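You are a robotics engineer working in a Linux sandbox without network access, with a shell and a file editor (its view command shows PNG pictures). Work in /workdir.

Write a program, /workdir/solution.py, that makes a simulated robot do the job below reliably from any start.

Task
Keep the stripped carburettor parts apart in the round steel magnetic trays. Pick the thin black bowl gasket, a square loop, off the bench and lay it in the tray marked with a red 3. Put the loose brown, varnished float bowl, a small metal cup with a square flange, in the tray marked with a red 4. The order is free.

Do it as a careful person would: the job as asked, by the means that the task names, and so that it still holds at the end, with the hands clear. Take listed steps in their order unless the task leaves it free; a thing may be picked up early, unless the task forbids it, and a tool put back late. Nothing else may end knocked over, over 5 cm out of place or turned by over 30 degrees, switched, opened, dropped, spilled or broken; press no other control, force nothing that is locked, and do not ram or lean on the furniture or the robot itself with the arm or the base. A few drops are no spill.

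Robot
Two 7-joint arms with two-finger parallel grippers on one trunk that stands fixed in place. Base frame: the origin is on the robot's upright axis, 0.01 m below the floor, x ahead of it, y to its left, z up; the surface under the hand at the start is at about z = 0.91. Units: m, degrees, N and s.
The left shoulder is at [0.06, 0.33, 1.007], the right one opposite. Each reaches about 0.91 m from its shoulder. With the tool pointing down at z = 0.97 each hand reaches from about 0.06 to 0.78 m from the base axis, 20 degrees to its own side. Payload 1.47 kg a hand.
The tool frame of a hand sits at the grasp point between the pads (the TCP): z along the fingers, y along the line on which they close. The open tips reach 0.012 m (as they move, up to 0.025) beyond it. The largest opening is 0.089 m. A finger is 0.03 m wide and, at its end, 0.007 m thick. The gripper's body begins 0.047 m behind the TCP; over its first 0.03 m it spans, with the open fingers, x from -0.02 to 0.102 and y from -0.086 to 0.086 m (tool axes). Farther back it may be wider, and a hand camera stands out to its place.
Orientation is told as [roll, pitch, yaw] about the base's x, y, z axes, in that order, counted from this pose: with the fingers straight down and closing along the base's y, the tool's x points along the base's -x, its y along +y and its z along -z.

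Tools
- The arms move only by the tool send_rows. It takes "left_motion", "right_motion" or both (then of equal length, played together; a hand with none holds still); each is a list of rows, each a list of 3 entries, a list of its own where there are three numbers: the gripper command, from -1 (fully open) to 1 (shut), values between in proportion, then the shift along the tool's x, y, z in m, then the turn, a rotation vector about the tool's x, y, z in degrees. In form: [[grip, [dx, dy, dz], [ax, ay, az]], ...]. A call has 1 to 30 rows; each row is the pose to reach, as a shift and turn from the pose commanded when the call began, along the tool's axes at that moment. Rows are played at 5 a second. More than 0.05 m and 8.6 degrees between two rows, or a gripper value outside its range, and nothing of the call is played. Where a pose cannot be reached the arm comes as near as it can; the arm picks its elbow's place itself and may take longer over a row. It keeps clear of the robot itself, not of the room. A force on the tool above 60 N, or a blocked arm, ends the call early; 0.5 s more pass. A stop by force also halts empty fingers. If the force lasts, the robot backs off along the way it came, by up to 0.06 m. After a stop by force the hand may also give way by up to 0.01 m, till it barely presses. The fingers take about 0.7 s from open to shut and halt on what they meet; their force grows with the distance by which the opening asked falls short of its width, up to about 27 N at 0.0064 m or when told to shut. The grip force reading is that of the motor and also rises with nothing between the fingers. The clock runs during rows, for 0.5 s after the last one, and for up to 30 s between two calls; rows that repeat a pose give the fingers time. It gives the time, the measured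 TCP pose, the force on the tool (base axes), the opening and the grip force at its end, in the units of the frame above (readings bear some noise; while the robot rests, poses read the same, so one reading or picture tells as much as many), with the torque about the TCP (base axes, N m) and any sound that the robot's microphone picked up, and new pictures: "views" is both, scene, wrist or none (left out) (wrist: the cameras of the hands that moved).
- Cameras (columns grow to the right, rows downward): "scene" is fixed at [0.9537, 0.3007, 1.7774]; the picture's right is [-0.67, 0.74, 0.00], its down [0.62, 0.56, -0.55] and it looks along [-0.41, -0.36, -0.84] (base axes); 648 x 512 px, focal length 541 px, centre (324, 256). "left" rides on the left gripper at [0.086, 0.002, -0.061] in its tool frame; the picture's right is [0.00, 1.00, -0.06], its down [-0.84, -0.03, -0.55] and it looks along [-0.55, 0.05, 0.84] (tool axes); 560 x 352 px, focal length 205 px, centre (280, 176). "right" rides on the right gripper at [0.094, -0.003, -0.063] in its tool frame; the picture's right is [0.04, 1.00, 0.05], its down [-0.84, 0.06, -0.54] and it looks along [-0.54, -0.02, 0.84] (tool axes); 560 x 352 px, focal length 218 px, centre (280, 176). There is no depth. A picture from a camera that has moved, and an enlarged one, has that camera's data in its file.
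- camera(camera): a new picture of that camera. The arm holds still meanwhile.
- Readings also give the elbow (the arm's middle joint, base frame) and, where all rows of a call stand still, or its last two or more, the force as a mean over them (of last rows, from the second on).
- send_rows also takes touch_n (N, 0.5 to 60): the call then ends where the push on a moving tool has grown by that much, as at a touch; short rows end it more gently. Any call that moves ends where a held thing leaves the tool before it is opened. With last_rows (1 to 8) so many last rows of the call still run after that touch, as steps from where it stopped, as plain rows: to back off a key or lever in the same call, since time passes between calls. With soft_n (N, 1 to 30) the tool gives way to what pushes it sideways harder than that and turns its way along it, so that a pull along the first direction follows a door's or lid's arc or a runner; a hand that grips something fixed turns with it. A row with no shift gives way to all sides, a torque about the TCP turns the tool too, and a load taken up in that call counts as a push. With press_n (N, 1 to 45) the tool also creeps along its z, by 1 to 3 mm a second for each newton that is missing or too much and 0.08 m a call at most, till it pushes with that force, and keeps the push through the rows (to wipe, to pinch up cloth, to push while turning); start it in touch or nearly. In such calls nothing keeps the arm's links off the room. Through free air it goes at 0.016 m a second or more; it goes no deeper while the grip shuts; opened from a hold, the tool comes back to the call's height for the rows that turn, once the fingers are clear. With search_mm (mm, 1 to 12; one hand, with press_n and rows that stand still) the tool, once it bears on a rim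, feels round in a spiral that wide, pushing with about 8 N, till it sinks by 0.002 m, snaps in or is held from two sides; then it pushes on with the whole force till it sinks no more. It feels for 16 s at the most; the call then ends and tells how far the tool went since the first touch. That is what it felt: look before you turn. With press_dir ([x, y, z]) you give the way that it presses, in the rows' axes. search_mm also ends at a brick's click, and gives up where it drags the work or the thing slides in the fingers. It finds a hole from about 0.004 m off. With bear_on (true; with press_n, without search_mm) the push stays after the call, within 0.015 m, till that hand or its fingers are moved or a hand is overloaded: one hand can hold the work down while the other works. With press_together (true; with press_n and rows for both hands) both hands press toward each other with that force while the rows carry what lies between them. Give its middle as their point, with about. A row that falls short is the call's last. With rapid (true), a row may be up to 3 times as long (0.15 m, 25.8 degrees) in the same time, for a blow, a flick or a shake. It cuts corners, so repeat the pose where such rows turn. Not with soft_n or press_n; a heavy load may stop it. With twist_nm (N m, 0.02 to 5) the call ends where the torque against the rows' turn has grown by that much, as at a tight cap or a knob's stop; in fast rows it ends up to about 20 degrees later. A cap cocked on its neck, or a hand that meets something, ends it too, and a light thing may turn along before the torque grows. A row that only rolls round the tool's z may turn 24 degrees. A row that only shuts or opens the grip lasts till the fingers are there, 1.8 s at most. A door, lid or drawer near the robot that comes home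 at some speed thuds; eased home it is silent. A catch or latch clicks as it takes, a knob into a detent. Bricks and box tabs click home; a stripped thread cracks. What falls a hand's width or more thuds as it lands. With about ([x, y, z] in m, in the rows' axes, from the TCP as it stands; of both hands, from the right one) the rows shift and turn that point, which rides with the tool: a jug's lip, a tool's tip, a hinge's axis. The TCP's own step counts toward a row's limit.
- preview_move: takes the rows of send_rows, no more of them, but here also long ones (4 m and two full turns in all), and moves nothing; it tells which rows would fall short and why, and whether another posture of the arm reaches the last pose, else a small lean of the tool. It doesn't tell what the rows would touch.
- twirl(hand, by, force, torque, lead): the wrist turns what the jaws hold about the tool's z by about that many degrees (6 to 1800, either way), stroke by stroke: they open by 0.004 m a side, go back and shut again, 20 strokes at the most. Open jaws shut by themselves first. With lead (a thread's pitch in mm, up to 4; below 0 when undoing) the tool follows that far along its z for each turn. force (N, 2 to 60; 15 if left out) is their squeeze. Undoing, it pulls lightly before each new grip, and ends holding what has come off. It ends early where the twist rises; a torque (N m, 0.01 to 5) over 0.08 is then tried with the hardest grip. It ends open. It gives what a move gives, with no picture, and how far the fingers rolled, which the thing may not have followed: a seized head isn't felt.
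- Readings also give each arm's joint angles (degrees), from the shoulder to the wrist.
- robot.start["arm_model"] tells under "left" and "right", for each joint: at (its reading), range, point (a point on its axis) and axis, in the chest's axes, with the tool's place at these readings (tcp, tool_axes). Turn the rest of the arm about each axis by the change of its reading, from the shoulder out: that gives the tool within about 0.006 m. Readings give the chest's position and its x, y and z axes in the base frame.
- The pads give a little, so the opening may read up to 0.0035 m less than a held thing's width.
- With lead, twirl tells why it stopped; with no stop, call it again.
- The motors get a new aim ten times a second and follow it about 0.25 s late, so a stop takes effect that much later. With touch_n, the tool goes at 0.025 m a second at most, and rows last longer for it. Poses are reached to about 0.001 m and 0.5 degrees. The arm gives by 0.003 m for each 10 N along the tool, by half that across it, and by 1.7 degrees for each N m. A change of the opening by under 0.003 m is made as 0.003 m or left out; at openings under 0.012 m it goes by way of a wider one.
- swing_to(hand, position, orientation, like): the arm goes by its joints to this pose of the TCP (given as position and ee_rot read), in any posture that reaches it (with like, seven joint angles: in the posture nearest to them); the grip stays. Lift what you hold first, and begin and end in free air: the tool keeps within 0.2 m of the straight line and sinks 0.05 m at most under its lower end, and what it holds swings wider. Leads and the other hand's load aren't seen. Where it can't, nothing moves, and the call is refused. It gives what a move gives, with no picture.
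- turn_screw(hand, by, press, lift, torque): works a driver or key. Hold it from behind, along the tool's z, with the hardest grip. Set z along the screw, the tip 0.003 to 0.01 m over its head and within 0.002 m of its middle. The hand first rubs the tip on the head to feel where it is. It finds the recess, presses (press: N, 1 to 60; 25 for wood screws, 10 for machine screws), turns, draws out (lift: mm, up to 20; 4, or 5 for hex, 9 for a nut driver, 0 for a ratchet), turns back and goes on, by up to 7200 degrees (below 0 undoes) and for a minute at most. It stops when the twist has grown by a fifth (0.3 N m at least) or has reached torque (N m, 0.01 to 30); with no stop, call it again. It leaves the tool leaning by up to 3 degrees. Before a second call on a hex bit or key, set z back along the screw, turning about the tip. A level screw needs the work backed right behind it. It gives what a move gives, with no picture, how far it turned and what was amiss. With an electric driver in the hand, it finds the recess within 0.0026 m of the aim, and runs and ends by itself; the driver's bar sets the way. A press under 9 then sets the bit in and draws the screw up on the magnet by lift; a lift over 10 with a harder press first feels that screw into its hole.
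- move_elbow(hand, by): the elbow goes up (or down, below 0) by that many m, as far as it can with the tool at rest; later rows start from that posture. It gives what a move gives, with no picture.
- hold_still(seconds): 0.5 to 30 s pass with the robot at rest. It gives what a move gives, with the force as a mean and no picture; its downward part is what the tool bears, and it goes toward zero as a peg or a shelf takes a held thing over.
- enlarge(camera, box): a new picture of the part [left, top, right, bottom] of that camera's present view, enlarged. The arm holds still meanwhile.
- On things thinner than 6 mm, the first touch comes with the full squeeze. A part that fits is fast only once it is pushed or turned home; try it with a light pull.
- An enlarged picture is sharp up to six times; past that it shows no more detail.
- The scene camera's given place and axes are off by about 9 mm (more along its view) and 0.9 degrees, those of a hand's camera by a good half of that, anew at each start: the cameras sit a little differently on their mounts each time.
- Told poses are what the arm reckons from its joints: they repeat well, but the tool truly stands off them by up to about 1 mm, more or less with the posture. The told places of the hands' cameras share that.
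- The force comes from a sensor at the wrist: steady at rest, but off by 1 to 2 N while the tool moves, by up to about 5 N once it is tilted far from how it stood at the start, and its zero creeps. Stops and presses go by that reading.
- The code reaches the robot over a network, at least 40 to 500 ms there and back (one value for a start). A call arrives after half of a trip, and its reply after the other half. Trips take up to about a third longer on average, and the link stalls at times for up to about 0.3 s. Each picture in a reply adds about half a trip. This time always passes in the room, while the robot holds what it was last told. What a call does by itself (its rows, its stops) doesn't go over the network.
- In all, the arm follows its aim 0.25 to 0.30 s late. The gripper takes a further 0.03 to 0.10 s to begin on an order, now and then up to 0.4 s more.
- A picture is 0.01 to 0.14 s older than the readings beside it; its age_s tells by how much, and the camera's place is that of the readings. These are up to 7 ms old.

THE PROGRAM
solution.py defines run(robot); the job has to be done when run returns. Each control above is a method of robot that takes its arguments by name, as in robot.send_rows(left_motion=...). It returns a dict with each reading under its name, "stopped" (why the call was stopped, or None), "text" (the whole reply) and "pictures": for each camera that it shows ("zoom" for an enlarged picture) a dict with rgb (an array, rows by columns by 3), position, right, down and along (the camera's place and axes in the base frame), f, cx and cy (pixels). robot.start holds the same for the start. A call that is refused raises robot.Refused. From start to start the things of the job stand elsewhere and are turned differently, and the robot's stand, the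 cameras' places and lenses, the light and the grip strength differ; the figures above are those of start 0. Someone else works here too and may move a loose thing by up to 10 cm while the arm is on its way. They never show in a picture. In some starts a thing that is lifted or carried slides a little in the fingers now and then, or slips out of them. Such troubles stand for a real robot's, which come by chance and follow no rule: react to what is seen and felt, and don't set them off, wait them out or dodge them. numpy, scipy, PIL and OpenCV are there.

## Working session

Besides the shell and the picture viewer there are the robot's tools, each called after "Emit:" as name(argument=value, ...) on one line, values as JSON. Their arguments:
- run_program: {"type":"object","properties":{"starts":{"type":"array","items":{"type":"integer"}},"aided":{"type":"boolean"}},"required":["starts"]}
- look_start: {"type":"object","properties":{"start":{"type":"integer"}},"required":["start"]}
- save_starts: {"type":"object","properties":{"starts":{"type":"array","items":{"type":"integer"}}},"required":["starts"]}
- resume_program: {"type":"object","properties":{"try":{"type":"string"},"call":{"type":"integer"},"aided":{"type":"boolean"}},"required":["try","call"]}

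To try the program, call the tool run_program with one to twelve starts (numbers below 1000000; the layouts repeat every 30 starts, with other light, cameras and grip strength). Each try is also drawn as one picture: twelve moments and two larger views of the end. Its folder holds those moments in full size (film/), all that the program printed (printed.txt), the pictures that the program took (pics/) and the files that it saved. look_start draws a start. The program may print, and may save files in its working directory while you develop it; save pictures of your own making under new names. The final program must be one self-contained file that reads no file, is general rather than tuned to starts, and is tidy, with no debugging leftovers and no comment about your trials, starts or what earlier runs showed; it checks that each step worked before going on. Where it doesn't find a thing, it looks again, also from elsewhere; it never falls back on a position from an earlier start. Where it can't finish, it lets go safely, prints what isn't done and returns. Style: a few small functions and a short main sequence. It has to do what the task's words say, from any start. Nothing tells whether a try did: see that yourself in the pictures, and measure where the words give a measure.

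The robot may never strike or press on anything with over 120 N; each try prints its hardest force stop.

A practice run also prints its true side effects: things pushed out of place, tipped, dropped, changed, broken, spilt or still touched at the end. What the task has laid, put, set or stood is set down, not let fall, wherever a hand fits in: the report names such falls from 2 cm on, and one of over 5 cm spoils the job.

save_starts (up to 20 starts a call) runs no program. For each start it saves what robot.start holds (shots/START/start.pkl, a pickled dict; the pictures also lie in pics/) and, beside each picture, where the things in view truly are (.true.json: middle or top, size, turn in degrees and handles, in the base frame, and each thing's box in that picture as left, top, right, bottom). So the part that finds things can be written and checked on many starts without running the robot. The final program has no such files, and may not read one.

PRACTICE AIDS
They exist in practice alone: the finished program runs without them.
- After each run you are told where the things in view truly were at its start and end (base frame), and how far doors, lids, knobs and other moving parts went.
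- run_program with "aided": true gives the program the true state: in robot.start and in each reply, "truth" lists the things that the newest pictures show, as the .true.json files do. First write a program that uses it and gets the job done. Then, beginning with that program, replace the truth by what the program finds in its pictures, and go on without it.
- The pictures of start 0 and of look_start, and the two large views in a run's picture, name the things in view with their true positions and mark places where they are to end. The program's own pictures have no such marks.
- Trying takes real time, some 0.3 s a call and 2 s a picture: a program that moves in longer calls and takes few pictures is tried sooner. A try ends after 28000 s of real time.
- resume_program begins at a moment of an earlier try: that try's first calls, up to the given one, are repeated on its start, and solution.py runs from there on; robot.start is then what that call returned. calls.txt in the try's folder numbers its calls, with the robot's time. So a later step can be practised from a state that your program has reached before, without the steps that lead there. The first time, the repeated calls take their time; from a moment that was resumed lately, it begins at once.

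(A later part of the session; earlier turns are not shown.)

View /workdir/runs/027_start1049/film.png

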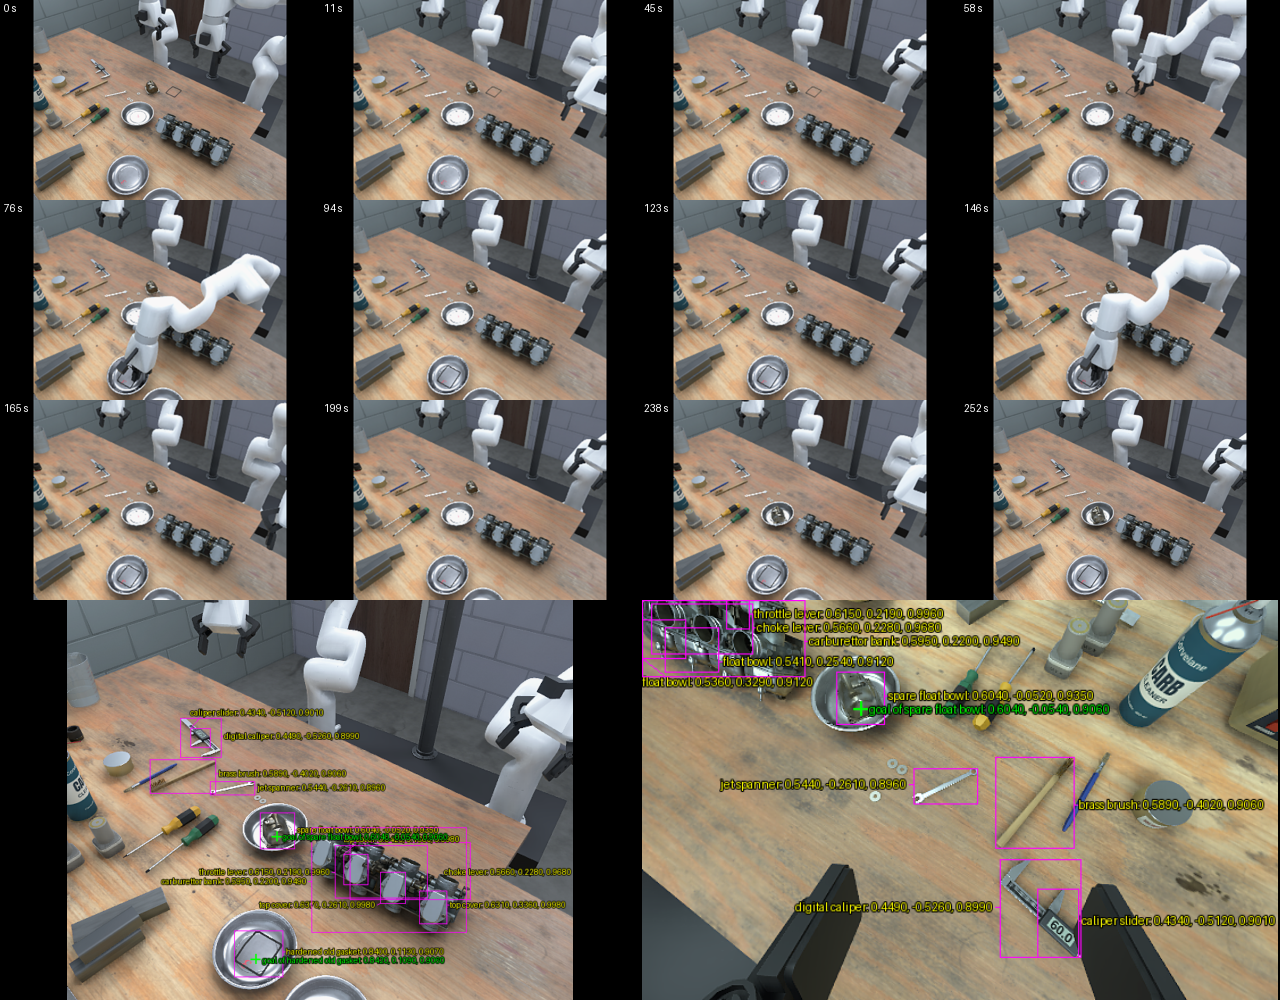

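Emit:
run_program(starts=[52022,52025,52026,52028,52029,52031,52032,52033,52034])

```text
start 52022: the program ran to its end; ended at 242 s after 117 calls; force stops 0; side effects: none; picture: runs/028_start52022/film.png
truly, at the start (base frame, m): hardened old gasket middle [0.287, 0.008, 0.902], turned -139.0 degrees; magnetic tray 3 top [0.842, -0.032, 0.913], turned 93.0 degrees; spare float bowl middle [0.436, -0.223, 0.93], turned 146.0 degrees; magnetic tray 4 top [0.749, -0.199, 0.913], turned -175.0 degrees; choke lever middle [0.542, 0.083, 0.975], turned to -0.0 degrees (shut 0.0, open 72.0); throttle lever middle [0.59, 0.075, 1.003], turned to -0.0 degrees (shut 0.0, open 55.0); top cover middle [0.611, 0.117, 1.005], turned -84.0 degrees; carburettor bank middle [0.571, 0.075, 0.956], turned -84.0 degrees; top cover middle [0.619, 0.042, 1.005], turned -84.0 degrees; top cover middle [0.604, 0.192, 1.005], turned -84.0 degrees; float bowl middle [0.516, 0.108, 0.919], turned -84.0 degrees; float bowl middle [0.524, 0.033, 0.919], turned -84.0 degrees; steel washer middle [0.467, -0.297, 0.902], turned -79.0 degrees; float bowl middle [0.509, 0.183, 0.919], turned -84.0 degrees; steel washer middle [0.43, -0.349, 0.902], turned -139.0 degrees; top cover middle [0.626, -0.032, 1.005], turned -84.0 degrees
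truly, at the end (base frame, m): hardened old gasket middle [0.839, -0.032, 0.914], turned -126.0 degrees; magnetic tray 3 top [0.842, -0.032, 0.913], turned 94.0 degrees; spare float bowl middle [0.748, -0.199, 0.942], turned 142.0 degrees; magnetic tray 4 top [0.749, -0.199, 0.913], turned -175.0 degrees; steel washer middle [0.43, -0.349, 0.902], turned -139.0 degrees; steel washer middle [0.467, -0.297, 0.902], turned -79.0 degrees; top cover middle [0.604, 0.192, 1.005], turned -84.0 degrees; jet spanner middle [0.499, -0.458, 0.903], turned 42.0 degrees; steel washer middle [0.539, -0.271, 0.902], turned -87.0 degrees; float bowl middle [0.509, 0.183, 0.919], turned -84.0 degrees; top cover middle [0.611, 0.117, 1.005], turned -84.0 degrees; brass brush middle [0.566, -0.52, 0.913], turned 10.0 degrees; choke lever middle [0.542, 0.083, 0.975], turned to -0.0 degrees (shut 0.0, open 72.0); throttle lever middle [0.59, 0.075, 1.003], turned to -0.0 degrees (shut 0.0, open 55.0); float bowl middle [0.516, 0.108, 0.919], turned -84.0 degrees; cross-head screwdriver middle [0.738, -0.342, 0.914], turned -178.0 degrees
truly, parts that move: choke lever turns from 0 (shut) to 72 (open) degrees: -0 at the start, -0 to -0 on the way, -0 at the end; throttle lever turns from 0 (shut) to 55 (open) degrees: -0 at the start, -0 to -0 on the way, -0 at the end; third drain screw turns from 0 (shut) to 360 (open) degrees: 0 at the start, 0 to 0 on the way, 0 at the end; fourth drain screw turns from 0 (shut) to 360 (open) degrees: 0 at the start, 0 to 0 on the way, 0 at the end; seal case lid turns from 0 (shut) to 140 (open) degrees: -0 at the start, -0 to -0 on the way, -0 at the end
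gasket: stopped in row 17 (right hand): the held thing left the tool; the commanded pose is now the measured one
The gasket lies in tray 3.
The float bowl lies in tray 4.

start 52025: the program ran to its end; ended at 189 s after 82 calls; force stops 0; side effects: none; picture: runs/028_start52025/film.png
truly, at the start (base frame, m): hardened old gasket middle [0.565, -0.12, 0.907], turned -176.0 degrees; magnetic tray 3 top [0.847, 0.005, 0.917], turned -108.0 degrees; spare float bowl middle [0.231, 0.011, 0.935], turned 80.0 degrees; magnetic tray 4 top [0.834, -0.155, 0.917], turned -95.0 degrees; choke lever middle [0.569, 0.12, 0.98], turned to -0.0 degrees (shut 0.0, open 72.0); steel washer middle [0.434, -0.276, 0.907], turned -43.0 degrees; steel washer middle [0.449, -0.267, 0.907], turned -59.0 degrees; throttle lever middle [0.617, 0.109, 1.007], turned to -0.0 degrees (shut 0.0, open 55.0); steel washer middle [0.487, -0.284, 0.907], turned -145.0 degrees; top cover middle [0.64, 0.151, 1.01], turned -87.0 degrees; float bowl middle [0.545, 0.146, 0.923], turned -87.0 degrees; carburettor bank middle [0.598, 0.111, 0.96], turned -87.0 degrees; top cover middle [0.636, 0.226, 1.01], turned -87.0 degrees; float bowl middle [0.541, 0.221, 0.923], turned -87.0 degrees; top cover middle [0.644, 0.076, 1.01], turned -87.0 degrees; float bowl middle [0.548, 0.071, 0.923], turned -87.0 degrees
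truly, at the end (base frame, m): hardened old gasket middle [0.846, 0.004, 0.918], turned -170.0 degrees; magnetic tray 3 top [0.847, 0.005, 0.917], turned -108.0 degrees; spare float bowl middle [0.834, -0.154, 0.946], turned 95.0 degrees; magnetic tray 4 top [0.834, -0.155, 0.917], turned -95.0 degrees; steel washer middle [0.434, -0.276, 0.907], turned -43.0 degrees; steel washer middle [0.449, -0.267, 0.907], turned -59.0 degrees; steel washer middle [0.487, -0.284, 0.907], turned -145.0 degrees; top cover middle [0.636, 0.226, 1.01], turned -87.0 degrees; float bowl middle [0.541, 0.221, 0.923], turned -87.0 degrees; jet spanner middle [0.579, -0.364, 0.908], turned -55.0 degrees; top cover middle [0.64, 0.151, 1.01], turned -87.0 degrees; choke lever middle [0.569, 0.12, 0.98], turned to -0.0 degrees (shut 0.0, open 72.0); float bowl middle [0.545, 0.146, 0.923], turned -87.0 degrees; throttle lever middle [0.617, 0.109, 1.007], turned to -0.0 degrees (shut 0.0, open 55.0); brass brush middle [0.644, -0.469, 0.917], turned 27.0 degrees; carburettor bank middle [0.598, 0.111, 0.96], turned -87.0 degrees
truly, parts that move: choke lever turns from 0 (shut) to 72 (open) degrees: -0 at the start, -0 to -0 on the way, -0 at the end; throttle lever turns from 0 (shut) to 55 (open) degrees: -0 at the start, -0 to -0 on the way, -0 at the end
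The gasket lies in tray 3.
The float bowl lies in tray 4.

start 52026: the program ran to its end; ended at 242 s after 117 calls; force stops 0; side effects: none; picture: runs/028_start52026/film.png
truly, at the start (base frame, m): hardened old gasket middle [0.218, -0.033, 0.892], turned -115.0 degrees; magnetic tray 3 top [0.826, 0.128, 0.903], turned -88.0 degrees; spare float bowl middle [0.32, -0.136, 0.921], turned -135.0 degrees; magnetic tray 4 top [0.827, -0.026, 0.903], turned -81.0 degrees; choke lever middle [0.516, 0.19, 0.965], turned to -0.0 degrees (shut 0.0, open 72.0); throttle lever middle [0.565, 0.189, 0.993], turned to -0.0 degrees (shut 0.0, open 55.0); float bowl middle [0.487, 0.211, 0.909], turned -76.0 degrees; carburettor bank middle [0.546, 0.187, 0.946], turned -76.0 degrees; float bowl middle [0.505, 0.138, 0.909], turned -76.0 degrees; top cover middle [0.58, 0.234, 0.995], turned -76.0 degrees; float bowl middle [0.47, 0.284, 0.909], turned -76.0 degrees; top cover middle [0.598, 0.161, 0.995], turned -76.0 degrees; top cover middle [0.562, 0.307, 0.995], turned -76.0 degrees; float bowl middle [0.523, 0.065, 0.909], turned -76.0 degrees; top cover middle [0.616, 0.088, 0.995], turned -76.0 degrees; steel washer middle [0.496, -0.161, 0.892], turned -122.0 degrees
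truly, at the end (base frame, m): hardened old gasket middle [0.826, 0.129, 0.904], turned -114.0 degrees; magnetic tray 3 top [0.825, 0.126, 0.903], turned -88.0 degrees; spare float bowl middle [0.825, -0.027, 0.932], turned -122.0 degrees; magnetic tray 4 top [0.826, -0.026, 0.903], turned -81.0 degrees; top cover middle [0.562, 0.307, 0.995], turned -76.0 degrees; top cover middle [0.58, 0.234, 0.995], turned -76.0 degrees; float bowl middle [0.47, 0.284, 0.909], turned -76.0 degrees; choke lever middle [0.516, 0.19, 0.965], turned to -0.0 degrees (shut 0.0, open 72.0); throttle lever middle [0.565, 0.189, 0.993], turned to -0.0 degrees (shut 0.0, open 55.0); jet spanner middle [0.534, -0.341, 0.893], turned 47.0 degrees; carburettor bank middle [0.546, 0.187, 0.946], turned -76.0 degrees; float bowl middle [0.487, 0.211, 0.909], turned -76.0 degrees; top cover middle [0.598, 0.161, 0.995], turned -76.0 degrees; steel washer middle [0.521, -0.207, 0.892], turned -53.0 degrees; float bowl middle [0.505, 0.138, 0.909], turned -76.0 degrees; steel washer middle [0.496, -0.161, 0.892], turned -122.0 degrees
truly, parts that move: choke lever turns from 0 (shut) to 72 (open) degrees: -0 at the start, -0 to -0 on the way, -0 at the end; throttle lever turns from 0 (shut) to 55 (open) degrees: -0 at the start, -0 to -0 on the way, -0 at the end; caliper slider slides from 0 (shut) to 150 (open) mm: 60 at the start, 60 to 60 on the way, 60 at the end; forcing bolt turns from 0 (shut) to 360 (open) degrees: -0 at the start, -0 to -0 on the way, -0 at the end; seal case lid turns from 0 (shut) to 140 (open) degrees: -0 at the start, -0 to -0 on the way, -0 at the end
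gasket: stopped in row 24 (left hand): the held thing left the tool; the commanded pose is now the measured one
The gasket lies in tray 3.
The float bowl lies in tray 4.

start 52028: the program ran to its end; ended at 349 s after 157 calls; force stops 0; side effects: none; picture: runs/028_start52028/film.png
truly, at the start (base frame, m): hardened old gasket middle [0.259, 0.164, 0.898], turned 84.0 degrees; magnetic tray 3 top [0.857, 0.029, 0.908], turned -98.0 degrees; spare float bowl middle [0.247, -0.021, 0.926], turned -175.0 degrees; magnetic tray 4 top [0.794, -0.167, 0.908], turned -143.0 degrees; steel washer middle [0.521, -0.206, 0.897], turned -51.0 degrees; steel washer middle [0.53, -0.269, 0.897], turned -114.0 degrees; choke lever middle [0.55, 0.105, 0.97], turned to -0.0 degrees (shut 0.0, open 72.0); top cover middle [0.602, 0.22, 1.0], turned -79.0 degrees; float bowl middle [0.508, 0.202, 0.914], turned -79.0 degrees; steel washer middle [0.499, -0.371, 0.897], turned -67.0 degrees; throttle lever middle [0.6, 0.102, 0.998], turned to -0.0 degrees (shut 0.0, open 55.0); top cover middle [0.616, 0.146, 1.0], turned -79.0 degrees; float bowl middle [0.552, -0.02, 0.914], turned -79.0 degrees; float bowl middle [0.523, 0.128, 0.914], turned -79.0 degrees; carburettor bank middle [0.58, 0.101, 0.951], turned -79.0 degrees; top cover middle [0.631, 0.073, 1.0], turned -79.0 degrees
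truly, at the end (base frame, m): hardened old gasket middle [0.857, 0.032, 0.909], turned 37.0 degrees; magnetic tray 3 top [0.857, 0.029, 0.908], turned -98.0 degrees; spare float bowl middle [0.796, -0.166, 0.937], turned 134.0 degrees; magnetic tray 4 top [0.795, -0.167, 0.908], turned -143.0 degrees; top cover middle [0.602, 0.22, 1.0], turned -79.0 degrees; steel washer middle [0.499, -0.371, 0.897], turned -67.0 degrees; steel washer middle [0.53, -0.269, 0.897], turned -114.0 degrees; float bowl middle [0.508, 0.202, 0.914], turned -79.0 degrees; jet spanner middle [0.576, -0.378, 0.899], turned -11.0 degrees; top cover middle [0.616, 0.146, 1.0], turned -79.0 degrees; steel washer middle [0.521, -0.206, 0.897], turned -51.0 degrees; choke lever middle [0.55, 0.105, 0.97], turned to -0.0 degrees (shut 0.0, open 72.0); throttle lever middle [0.6, 0.102, 0.998], turned to -0.0 degrees (shut 0.0, open 55.0); float bowl middle [0.523, 0.128, 0.914], turned -79.0 degrees; brass brush middle [0.607, -0.505, 0.908], turned 17.0 degrees; carburettor bank middle [0.58, 0.101, 0.951], turned -79.0 degrees
truly, parts that move: choke lever turns from 0 (shut) to 72 (open) degrees: -0 at the start, -0 to -0 on the way, -0 at the end; throttle lever turns from 0 (shut) to 55 (open) degrees: -0 at the start, -0 to -0 on the way, -0 at the end; seal case lid turns from 0 (shut) to 140 (open) degrees: -0 at the start, -0 to -0 on the way, -0 at the end; first drain screw turns from 0 (shut) to 360 (open) degrees: 0 at the start, 0 to 0 on the way, 0 at the end; third drain screw turns from 0 (shut) to 360 (open) degrees: 0 at the start, 0 to 0 on the way, 0 at the end; fourth drain screw turns from 0 (shut) to 360 (open) degrees: 0 at the start, 0 to 0 on the way, 0 at the end
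gasket: stopped in row 21 (right hand): the held thing left the tool; the commanded pose is now the measured one
The gasket lies in tray 3.
The float bowl lies in tray 4.

start 52029: the program ran to its end; ended at 507 s after 251 calls; force stops 0; side effects: none; picture: runs/028_start52029/film.png
truly, at the start (base frame, m): hardened old gasket middle [0.279, -0.027, 0.907], turned -15.0 degrees; magnetic tray 3 top [0.817, 0.112, 0.918], turned -98.0 degrees; spare float bowl middle [0.282, 0.138, 0.936], turned -114.0 degrees; magnetic tray 4 top [0.82, -0.042, 0.918], turned -99.0 degrees; steel washer middle [0.433, -0.174, 0.907], turned -125.0 degrees; steel washer middle [0.49, -0.08, 0.907], turned -40.0 degrees; choke lever middle [0.542, 0.221, 0.98], turned to -0.0 degrees (shut 0.0, open 72.0); steel washer middle [0.497, -0.246, 0.907], turned -79.0 degrees; throttle lever middle [0.591, 0.213, 1.008], turned to -0.0 degrees (shut 0.0, open 55.0); carburettor bank middle [0.571, 0.214, 0.961], turned -85.0 degrees; float bowl middle [0.517, 0.247, 0.924], turned -85.0 degrees; float bowl middle [0.523, 0.172, 0.924], turned -85.0 degrees; top cover middle [0.612, 0.255, 1.01], turned -85.0 degrees; top cover middle [0.619, 0.18, 1.01], turned -85.0 degrees; float bowl middle [0.51, 0.322, 0.924], turned -85.0 degrees; top cover middle [0.605, 0.33, 1.01], turned -85.0 degrees
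truly, at the end (base frame, m): hardened old gasket middle [0.816, 0.112, 0.919], turned -30.0 degrees; magnetic tray 3 top [0.818, 0.112, 0.918], turned -98.0 degrees; spare float bowl middle [0.82, -0.04, 0.947], turned -86.0 degrees; magnetic tray 4 top [0.82, -0.042, 0.918], turned -99.0 degrees; top cover middle [0.605, 0.33, 1.01], turned -85.0 degrees; choke lever middle [0.542, 0.221, 0.98], turned to -0.0 degrees (shut 0.0, open 72.0); top cover middle [0.612, 0.255, 1.01], turned -85.0 degrees; float bowl middle [0.51, 0.322, 0.924], turned -85.0 degrees; throttle lever middle [0.591, 0.213, 1.008], turned to -0.0 degrees (shut 0.0, open 55.0); jet spanner middle [0.515, -0.32, 0.908], turned -3.0 degrees; float bowl middle [0.517, 0.247, 0.924], turned -85.0 degrees; carburettor bank middle [0.571, 0.214, 0.961], turned -85.0 degrees; steel washer middle [0.497, -0.246, 0.907], turned -79.0 degrees; top cover middle [0.619, 0.18, 1.01], turned -85.0 degrees; steel washer middle [0.433, -0.174, 0.907], turned -125.0 degrees; float bowl middle [0.523, 0.172, 0.924], turned -85.0 degrees
truly, parts that move: choke lever turns from 0 (shut) to 72 (open) degrees: -0 at the start, -0 to -0 on the way, -0 at the end; throttle lever turns from 0 (shut) to 55 (open) degrees: -0 at the start, -0 to -0 on the way, -0 at the end; caliper slider slides from 0 (shut) to 150 (open) mm: 60 at the start, 60 to 60 on the way, 60 at the end; second drain screw turns from 0 (shut) to 360 (open) degrees: 0 at the start, 0 to 0 on the way, 0 at the end
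gasket: stopped in row 17 (left hand): the held thing left the tool; the commanded pose is now the measured one
gasket: stopped in row 3 (left hand): the held thing left the tool; the commanded pose is now the measured one
gasket: it slipped out of the fingers
gasket: it slipped out of the fingers
gasket: it slipped out of the fingers
The gasket lies in tray 3.
The float bowl lies in tray 4.

start 52031: the program ran to its end; ended at 161 s after 86 calls; force stops 0; side effects: none; picture: runs/028_start52031/film.png
truly, at the start (base frame, m): hardened old gasket middle [0.297, 0.046, 0.906], turned 115.0 degrees; magnetic tray 3 top [0.864, -0.058, 0.917], turned -94.0 degrees; spare float bowl middle [0.329, -0.126, 0.934], turned 146.0 degrees; magnetic tray 4 top [0.667, -0.217, 0.917], turned 163.0 degrees; choke lever middle [0.566, 0.053, 0.979], turned to -0.0 degrees (shut 0.0, open 72.0); throttle lever middle [0.615, 0.044, 1.007], turned to -0.0 degrees (shut 0.0, open 55.0); float bowl middle [0.542, 0.078, 0.923], turned -86.0 degrees; carburettor bank middle [0.596, 0.045, 0.96], turned -86.0 degrees; float bowl middle [0.536, 0.153, 0.923], turned -86.0 degrees; top cover middle [0.637, 0.086, 1.009], turned -86.0 degrees; float bowl middle [0.547, 0.003, 0.923], turned -86.0 degrees; cover screw middle [0.638, 0.105, 1.003], turned -86.0 degrees; top cover middle [0.631, 0.161, 1.009], turned -86.0 degrees; cover screw middle [0.635, 0.142, 1.003], turned -86.0 degrees; top cover middle [0.643, 0.011, 1.009], turned -86.0 degrees; cover screw middle [0.643, 0.03, 1.003], turned -86.0 degrees
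truly, at the end (base frame, m): hardened old gasket middle [0.863, -0.054, 0.918], turned 116.0 degrees; magnetic tray 3 top [0.862, -0.055, 0.917], turned -95.0 degrees; spare float bowl middle [0.667, -0.215, 0.946], turned 142.0 degrees; magnetic tray 4 top [0.667, -0.217, 0.917], turned 163.0 degrees; steel washer middle [0.438, -0.389, 0.906], turned -82.0 degrees; steel washer middle [0.499, -0.284, 0.906], turned -123.0 degrees; steel washer middle [0.543, -0.378, 0.906], turned -42.0 degrees; jet spanner middle [0.517, -0.464, 0.907], turned 10.0 degrees; cover screw middle [0.632, 0.18, 1.003], turned -86.0 degrees; top cover middle [0.631, 0.161, 1.009], turned -86.0 degrees; float bowl middle [0.536, 0.153, 0.923], turned -86.0 degrees; cover screw middle [0.635, 0.142, 1.003], turned -86.0 degrees; cover screw middle [0.638, 0.105, 1.003], turned -86.0 degrees; top cover middle [0.637, 0.086, 1.009], turned -86.0 degrees; cross-head screwdriver middle [0.753, -0.376, 0.918], turned -180.0 degrees; magnetic tray middle [0.667, -0.217, 0.925], turned 163.0 degrees
truly, parts that move: choke lever turns from 0 (shut) to 72 (open) degrees: -0 at the start, -0 to -0 on the way, -0 at the end; throttle lever turns from 0 (shut) to 55 (open) degrees: -0 at the start, -0 to -0 on the way, -0 at the end; third drain screw turns from 0 (shut) to 360 (open) degrees: 0 at the start, 0 to 0 on the way, 0 at the end; fourth drain screw turns from 0 (shut) to 360 (open) degrees: 0 at the start, 0 to 0 on the way, 0 at the end
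The gasket lies in tray 3.
The float bowl lies in tray 4.

start 52032: the program ran to its end; ended at 186 s after 86 calls; force stops 0; side effects: none; picture: runs/028_start52032/film.png
truly, at the start (base frame, m): hardened old gasket middle [0.213, 0.043, 0.894], turned -20.0 degrees; magnetic tray 3 top [0.824, 0.186, 0.904], turned -96.0 degrees; spare float bowl middle [0.274, -0.179, 0.922], turned 144.0 degrees; magnetic tray 4 top [0.818, 0.033, 0.904], turned -86.0 degrees; choke lever middle [0.52, 0.267, 0.967], turned to -0.0 degrees (shut 0.0, open 72.0); throttle lever middle [0.569, 0.263, 0.994], turned to -0.0 degrees (shut 0.0, open 55.0); float bowl middle [0.519, 0.142, 0.91], turned -80.0 degrees; float bowl middle [0.506, 0.216, 0.91], turned -80.0 degrees; top cover middle [0.613, 0.159, 0.997], turned -80.0 degrees; top cover middle [0.6, 0.233, 0.997], turned -80.0 degrees; carburettor bank middle [0.55, 0.262, 0.948], turned -80.0 degrees; float bowl middle [0.493, 0.291, 0.91], turned -80.0 degrees; top cover middle [0.587, 0.307, 0.997], turned -80.0 degrees; float bowl middle [0.48, 0.365, 0.91], turned -80.0 degrees; steel washer middle [0.446, -0.121, 0.894], turned -77.0 degrees; top cover middle [0.574, 0.381, 0.997], turned -80.0 degrees
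truly, at the end (base frame, m): hardened old gasket middle [0.825, 0.185, 0.905], turned -21.0 degrees; magnetic tray 3 top [0.824, 0.186, 0.904], turned -96.0 degrees; spare float bowl middle [0.817, 0.033, 0.933], turned -119.0 degrees; magnetic tray 4 top [0.818, 0.033, 0.904], turned -86.0 degrees; top cover middle [0.574, 0.381, 0.997], turned -80.0 degrees; top cover middle [0.587, 0.307, 0.997], turned -80.0 degrees; choke lever middle [0.52, 0.267, 0.967], turned to -0.0 degrees (shut 0.0, open 72.0); throttle lever middle [0.569, 0.263, 0.994], turned to -0.0 degrees (shut 0.0, open 55.0); float bowl middle [0.48, 0.365, 0.91], turned -80.0 degrees; carburettor bank middle [0.55, 0.262, 0.948], turned -80.0 degrees; top cover middle [0.6, 0.233, 0.997], turned -80.0 degrees; float bowl middle [0.493, 0.291, 0.91], turned -80.0 degrees; float bowl middle [0.506, 0.216, 0.91], turned -80.0 degrees; jet spanner middle [0.525, -0.246, 0.895], turned -52.0 degrees; top cover middle [0.613, 0.159, 0.997], turned -80.0 degrees; brass brush middle [0.615, -0.362, 0.904], turned -3.0 degrees
truly, parts that move: choke lever turns from 0 (shut) to 72 (open) degrees: -0 at the start, -0 to -0 on the way, -0 at the end; throttle lever turns from 0 (shut) to 55 (open) degrees: -0 at the start, -0 to -0 on the way, -0 at the end; caliper slider slides from 0 (shut) to 150 (open) mm: 60 at the start, 60 to 60 on the way, 60 at the end
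The gasket lies in tray 3.
The float bowl lies in tray 4.

start 52033: the program ran to its end; ended at 332 s after 150 calls; force stops 0; side effects: none; picture: runs/028_start52033/film.png
truly, at the start (base frame, m): hardened old gasket middle [0.352, 0.167, 0.893], turned 39.0 degrees; magnetic tray 3 top [0.845, 0.093, 0.903], turned -81.0 degrees; spare float bowl middle [0.349, -0.19, 0.921], turned -173.0 degrees; magnetic tray 4 top [0.818, -0.064, 0.903], turned -102.0 degrees; choke lever middle [0.543, 0.19, 0.965], turned to -0.0 degrees (shut 0.0, open 72.0); throttle lever middle [0.591, 0.182, 0.993], turned to -0.0 degrees (shut 0.0, open 55.0); carburettor bank middle [0.572, 0.183, 0.946], turned -83.0 degrees; float bowl middle [0.517, 0.214, 0.909], turned -83.0 degrees; float bowl middle [0.526, 0.14, 0.909], turned -83.0 degrees; top cover middle [0.612, 0.225, 0.995], turned -83.0 degrees; top cover middle [0.62, 0.151, 0.995], turned -83.0 degrees; float bowl middle [0.508, 0.289, 0.909], turned -83.0 degrees; top cover middle [0.603, 0.3, 0.995], turned -83.0 degrees; float bowl middle [0.534, 0.065, 0.909], turned -83.0 degrees; top cover middle [0.629, 0.076, 0.995], turned -83.0 degrees; steel washer middle [0.424, -0.235, 0.892], turned -41.0 degrees
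truly, at the end (base frame, m): hardened old gasket middle [0.846, 0.093, 0.904], turned -90.0 degrees; magnetic tray 3 top [0.845, 0.093, 0.903], turned -81.0 degrees; spare float bowl middle [0.819, -0.063, 0.932], turned 125.0 degrees; magnetic tray 4 top [0.818, -0.064, 0.903], turned -102.0 degrees; top cover middle [0.603, 0.3, 0.995], turned -83.0 degrees; float bowl middle [0.508, 0.289, 0.909], turned -83.0 degrees; top cover middle [0.612, 0.225, 0.995], turned -83.0 degrees; choke lever middle [0.543, 0.19, 0.965], turned to -0.0 degrees (shut 0.0, open 72.0); throttle lever middle [0.591, 0.182, 0.993], turned to -0.0 degrees (shut 0.0, open 55.0); jet spanner middle [0.538, -0.315, 0.894], turned 23.0 degrees; steel washer middle [0.424, -0.235, 0.892], turned -41.0 degrees; float bowl middle [0.517, 0.214, 0.909], turned -83.0 degrees; carburettor bank middle [0.572, 0.183, 0.946], turned -83.0 degrees; brass brush middle [0.575, -0.398, 0.903], turned -12.0 degrees; steel washer middle [0.52, -0.218, 0.892], turned -109.0 degrees; top cover middle [0.62, 0.151, 0.995], turned -83.0 degrees
truly, parts that move: choke lever turns from 0 (shut) to 72 (open) degrees: -0 at the start, -0 to -0 on the way, -0 at the end; throttle lever turns from 0 (shut) to 55 (open) degrees: -0 at the start, -0 to -0 on the way, -0 at the end; second drain screw turns from 0 (shut) to 360 (open) degrees: 0 at the start, 0 to 0 on the way, 0 at the end; first drain screw turns from 0 (shut) to 360 (open) degrees: 0 at the start, 0 to 0 on the way, 0 at the end; fourth drain screw turns from 0 (shut) to 360 (open) degrees: 0 at the start, 0 to 0 on the way, 0 at the end; third drain screw turns from 0 (shut) to 360 (open) degrees: 0 at the start, 0 to 0 on the way, 0 at the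 end; caliper slider slides from 0 (shut) to 150 (open) mm: 60 at the start, 60 to 60 on the way, 60 at the end
gasket: stopped in row 9 (left hand): the held thing left the tool; the commanded pose is now the measured one
gasket: stopped in row 18 (left hand): the held thing left the tool; the commanded pose is now the measured one
The gasket lies in tray 3.
The float bowl lies in tray 4.

start 52034: the program ran to its end; ended at 177 s after 88 calls; force stops 0; side effects: none; picture: runs/028_start52034/film.png
truly, at the start (base frame, m): hardened old gasket middle [0.198, 0.117, 0.91], turned 49.0 degrees; magnetic tray 3 top [0.809, 0.041, 0.92], turned -107.0 degrees; spare float bowl middle [0.192, -0.167, 0.938], turned -93.0 degrees; magnetic tray 4 top [0.793, -0.111, 0.92], turned -100.0 degrees; choke lever middle [0.508, 0.131, 0.983], turned to -0.0 degrees (shut 0.0, open 72.0); throttle lever middle [0.557, 0.126, 1.01], turned to -0.0 degrees (shut 0.0, open 55.0); top cover middle [0.576, 0.169, 1.013], turned -81.0 degrees; top cover middle [0.564, 0.244, 1.013], turned -81.0 degrees; carburettor bank middle [0.537, 0.126, 0.964], turned -81.0 degrees; top cover middle [0.587, 0.095, 1.013], turned -81.0 degrees; float bowl middle [0.481, 0.155, 0.926], turned -81.0 degrees; float bowl middle [0.47, 0.23, 0.926], turned -81.0 degrees; float bowl middle [0.492, 0.081, 0.926], turned -81.0 degrees; top cover middle [0.598, 0.021, 1.013], turned -81.0 degrees; steel washer middle [0.511, -0.187, 0.91], turned -57.0 degrees; float bowl middle [0.503, 0.006, 0.926], turned -81.0 degrees
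truly, at the end (base frame, m): hardened old gasket middle [0.811, 0.043, 0.921], turned 42.0 degrees; magnetic tray 3 top [0.809, 0.041, 0.92], turned -107.0 degrees; spare float bowl middle [0.791, -0.112, 0.949], turned -112.0 degrees; magnetic tray 4 top [0.793, -0.111, 0.92], turned -100.0 degrees; top cover middle [0.564, 0.244, 1.013], turned -81.0 degrees; steel washer middle [0.431, -0.317, 0.91], turned -100.0 degrees; float bowl middle [0.47, 0.23, 0.926], turned -81.0 degrees; top cover middle [0.576, 0.169, 1.013], turned -81.0 degrees; jet spanner middle [0.55, -0.366, 0.911], turned -42.0 degrees; steel washer middle [0.514, -0.244, 0.91], turned -54.0 degrees; choke lever middle [0.508, 0.131, 0.983], turned to -0.0 degrees (shut 0.0, open 72.0); throttle lever middle [0.557, 0.126, 1.01], turned to -0.0 degrees (shut 0.0, open 55.0); float bowl middle [0.481, 0.155, 0.926], turned -81.0 degrees; steel washer middle [0.511, -0.187, 0.91], turned -57.0 degrees; carburettor bank middle [0.537, 0.126, 0.964], turned -81.0 degrees; brass brush middle [0.586, -0.487, 0.92], turned -18.0 degrees
truly, parts that move: choke lever turns from 0 (shut) to 72 (open) degrees: -0 at the start, -0 to -0 on the way, -0 at the end; throttle lever turns from 0 (shut) to 55 (open) degrees: -0 at the start, -0 to -0 on the way, -0 at the end; caliper slider slides from 0 (shut) to 150 (open) mm: 60 at the start, 60 to 60 on the way, 60 at the end; third drain screw turns from 0 (shut) to 360 (open) degrees: 0 at the start, 0 to 0 on the way, 0 at the end
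The gasket lies in tray 3.
The float bowl lies in tray 4.
```

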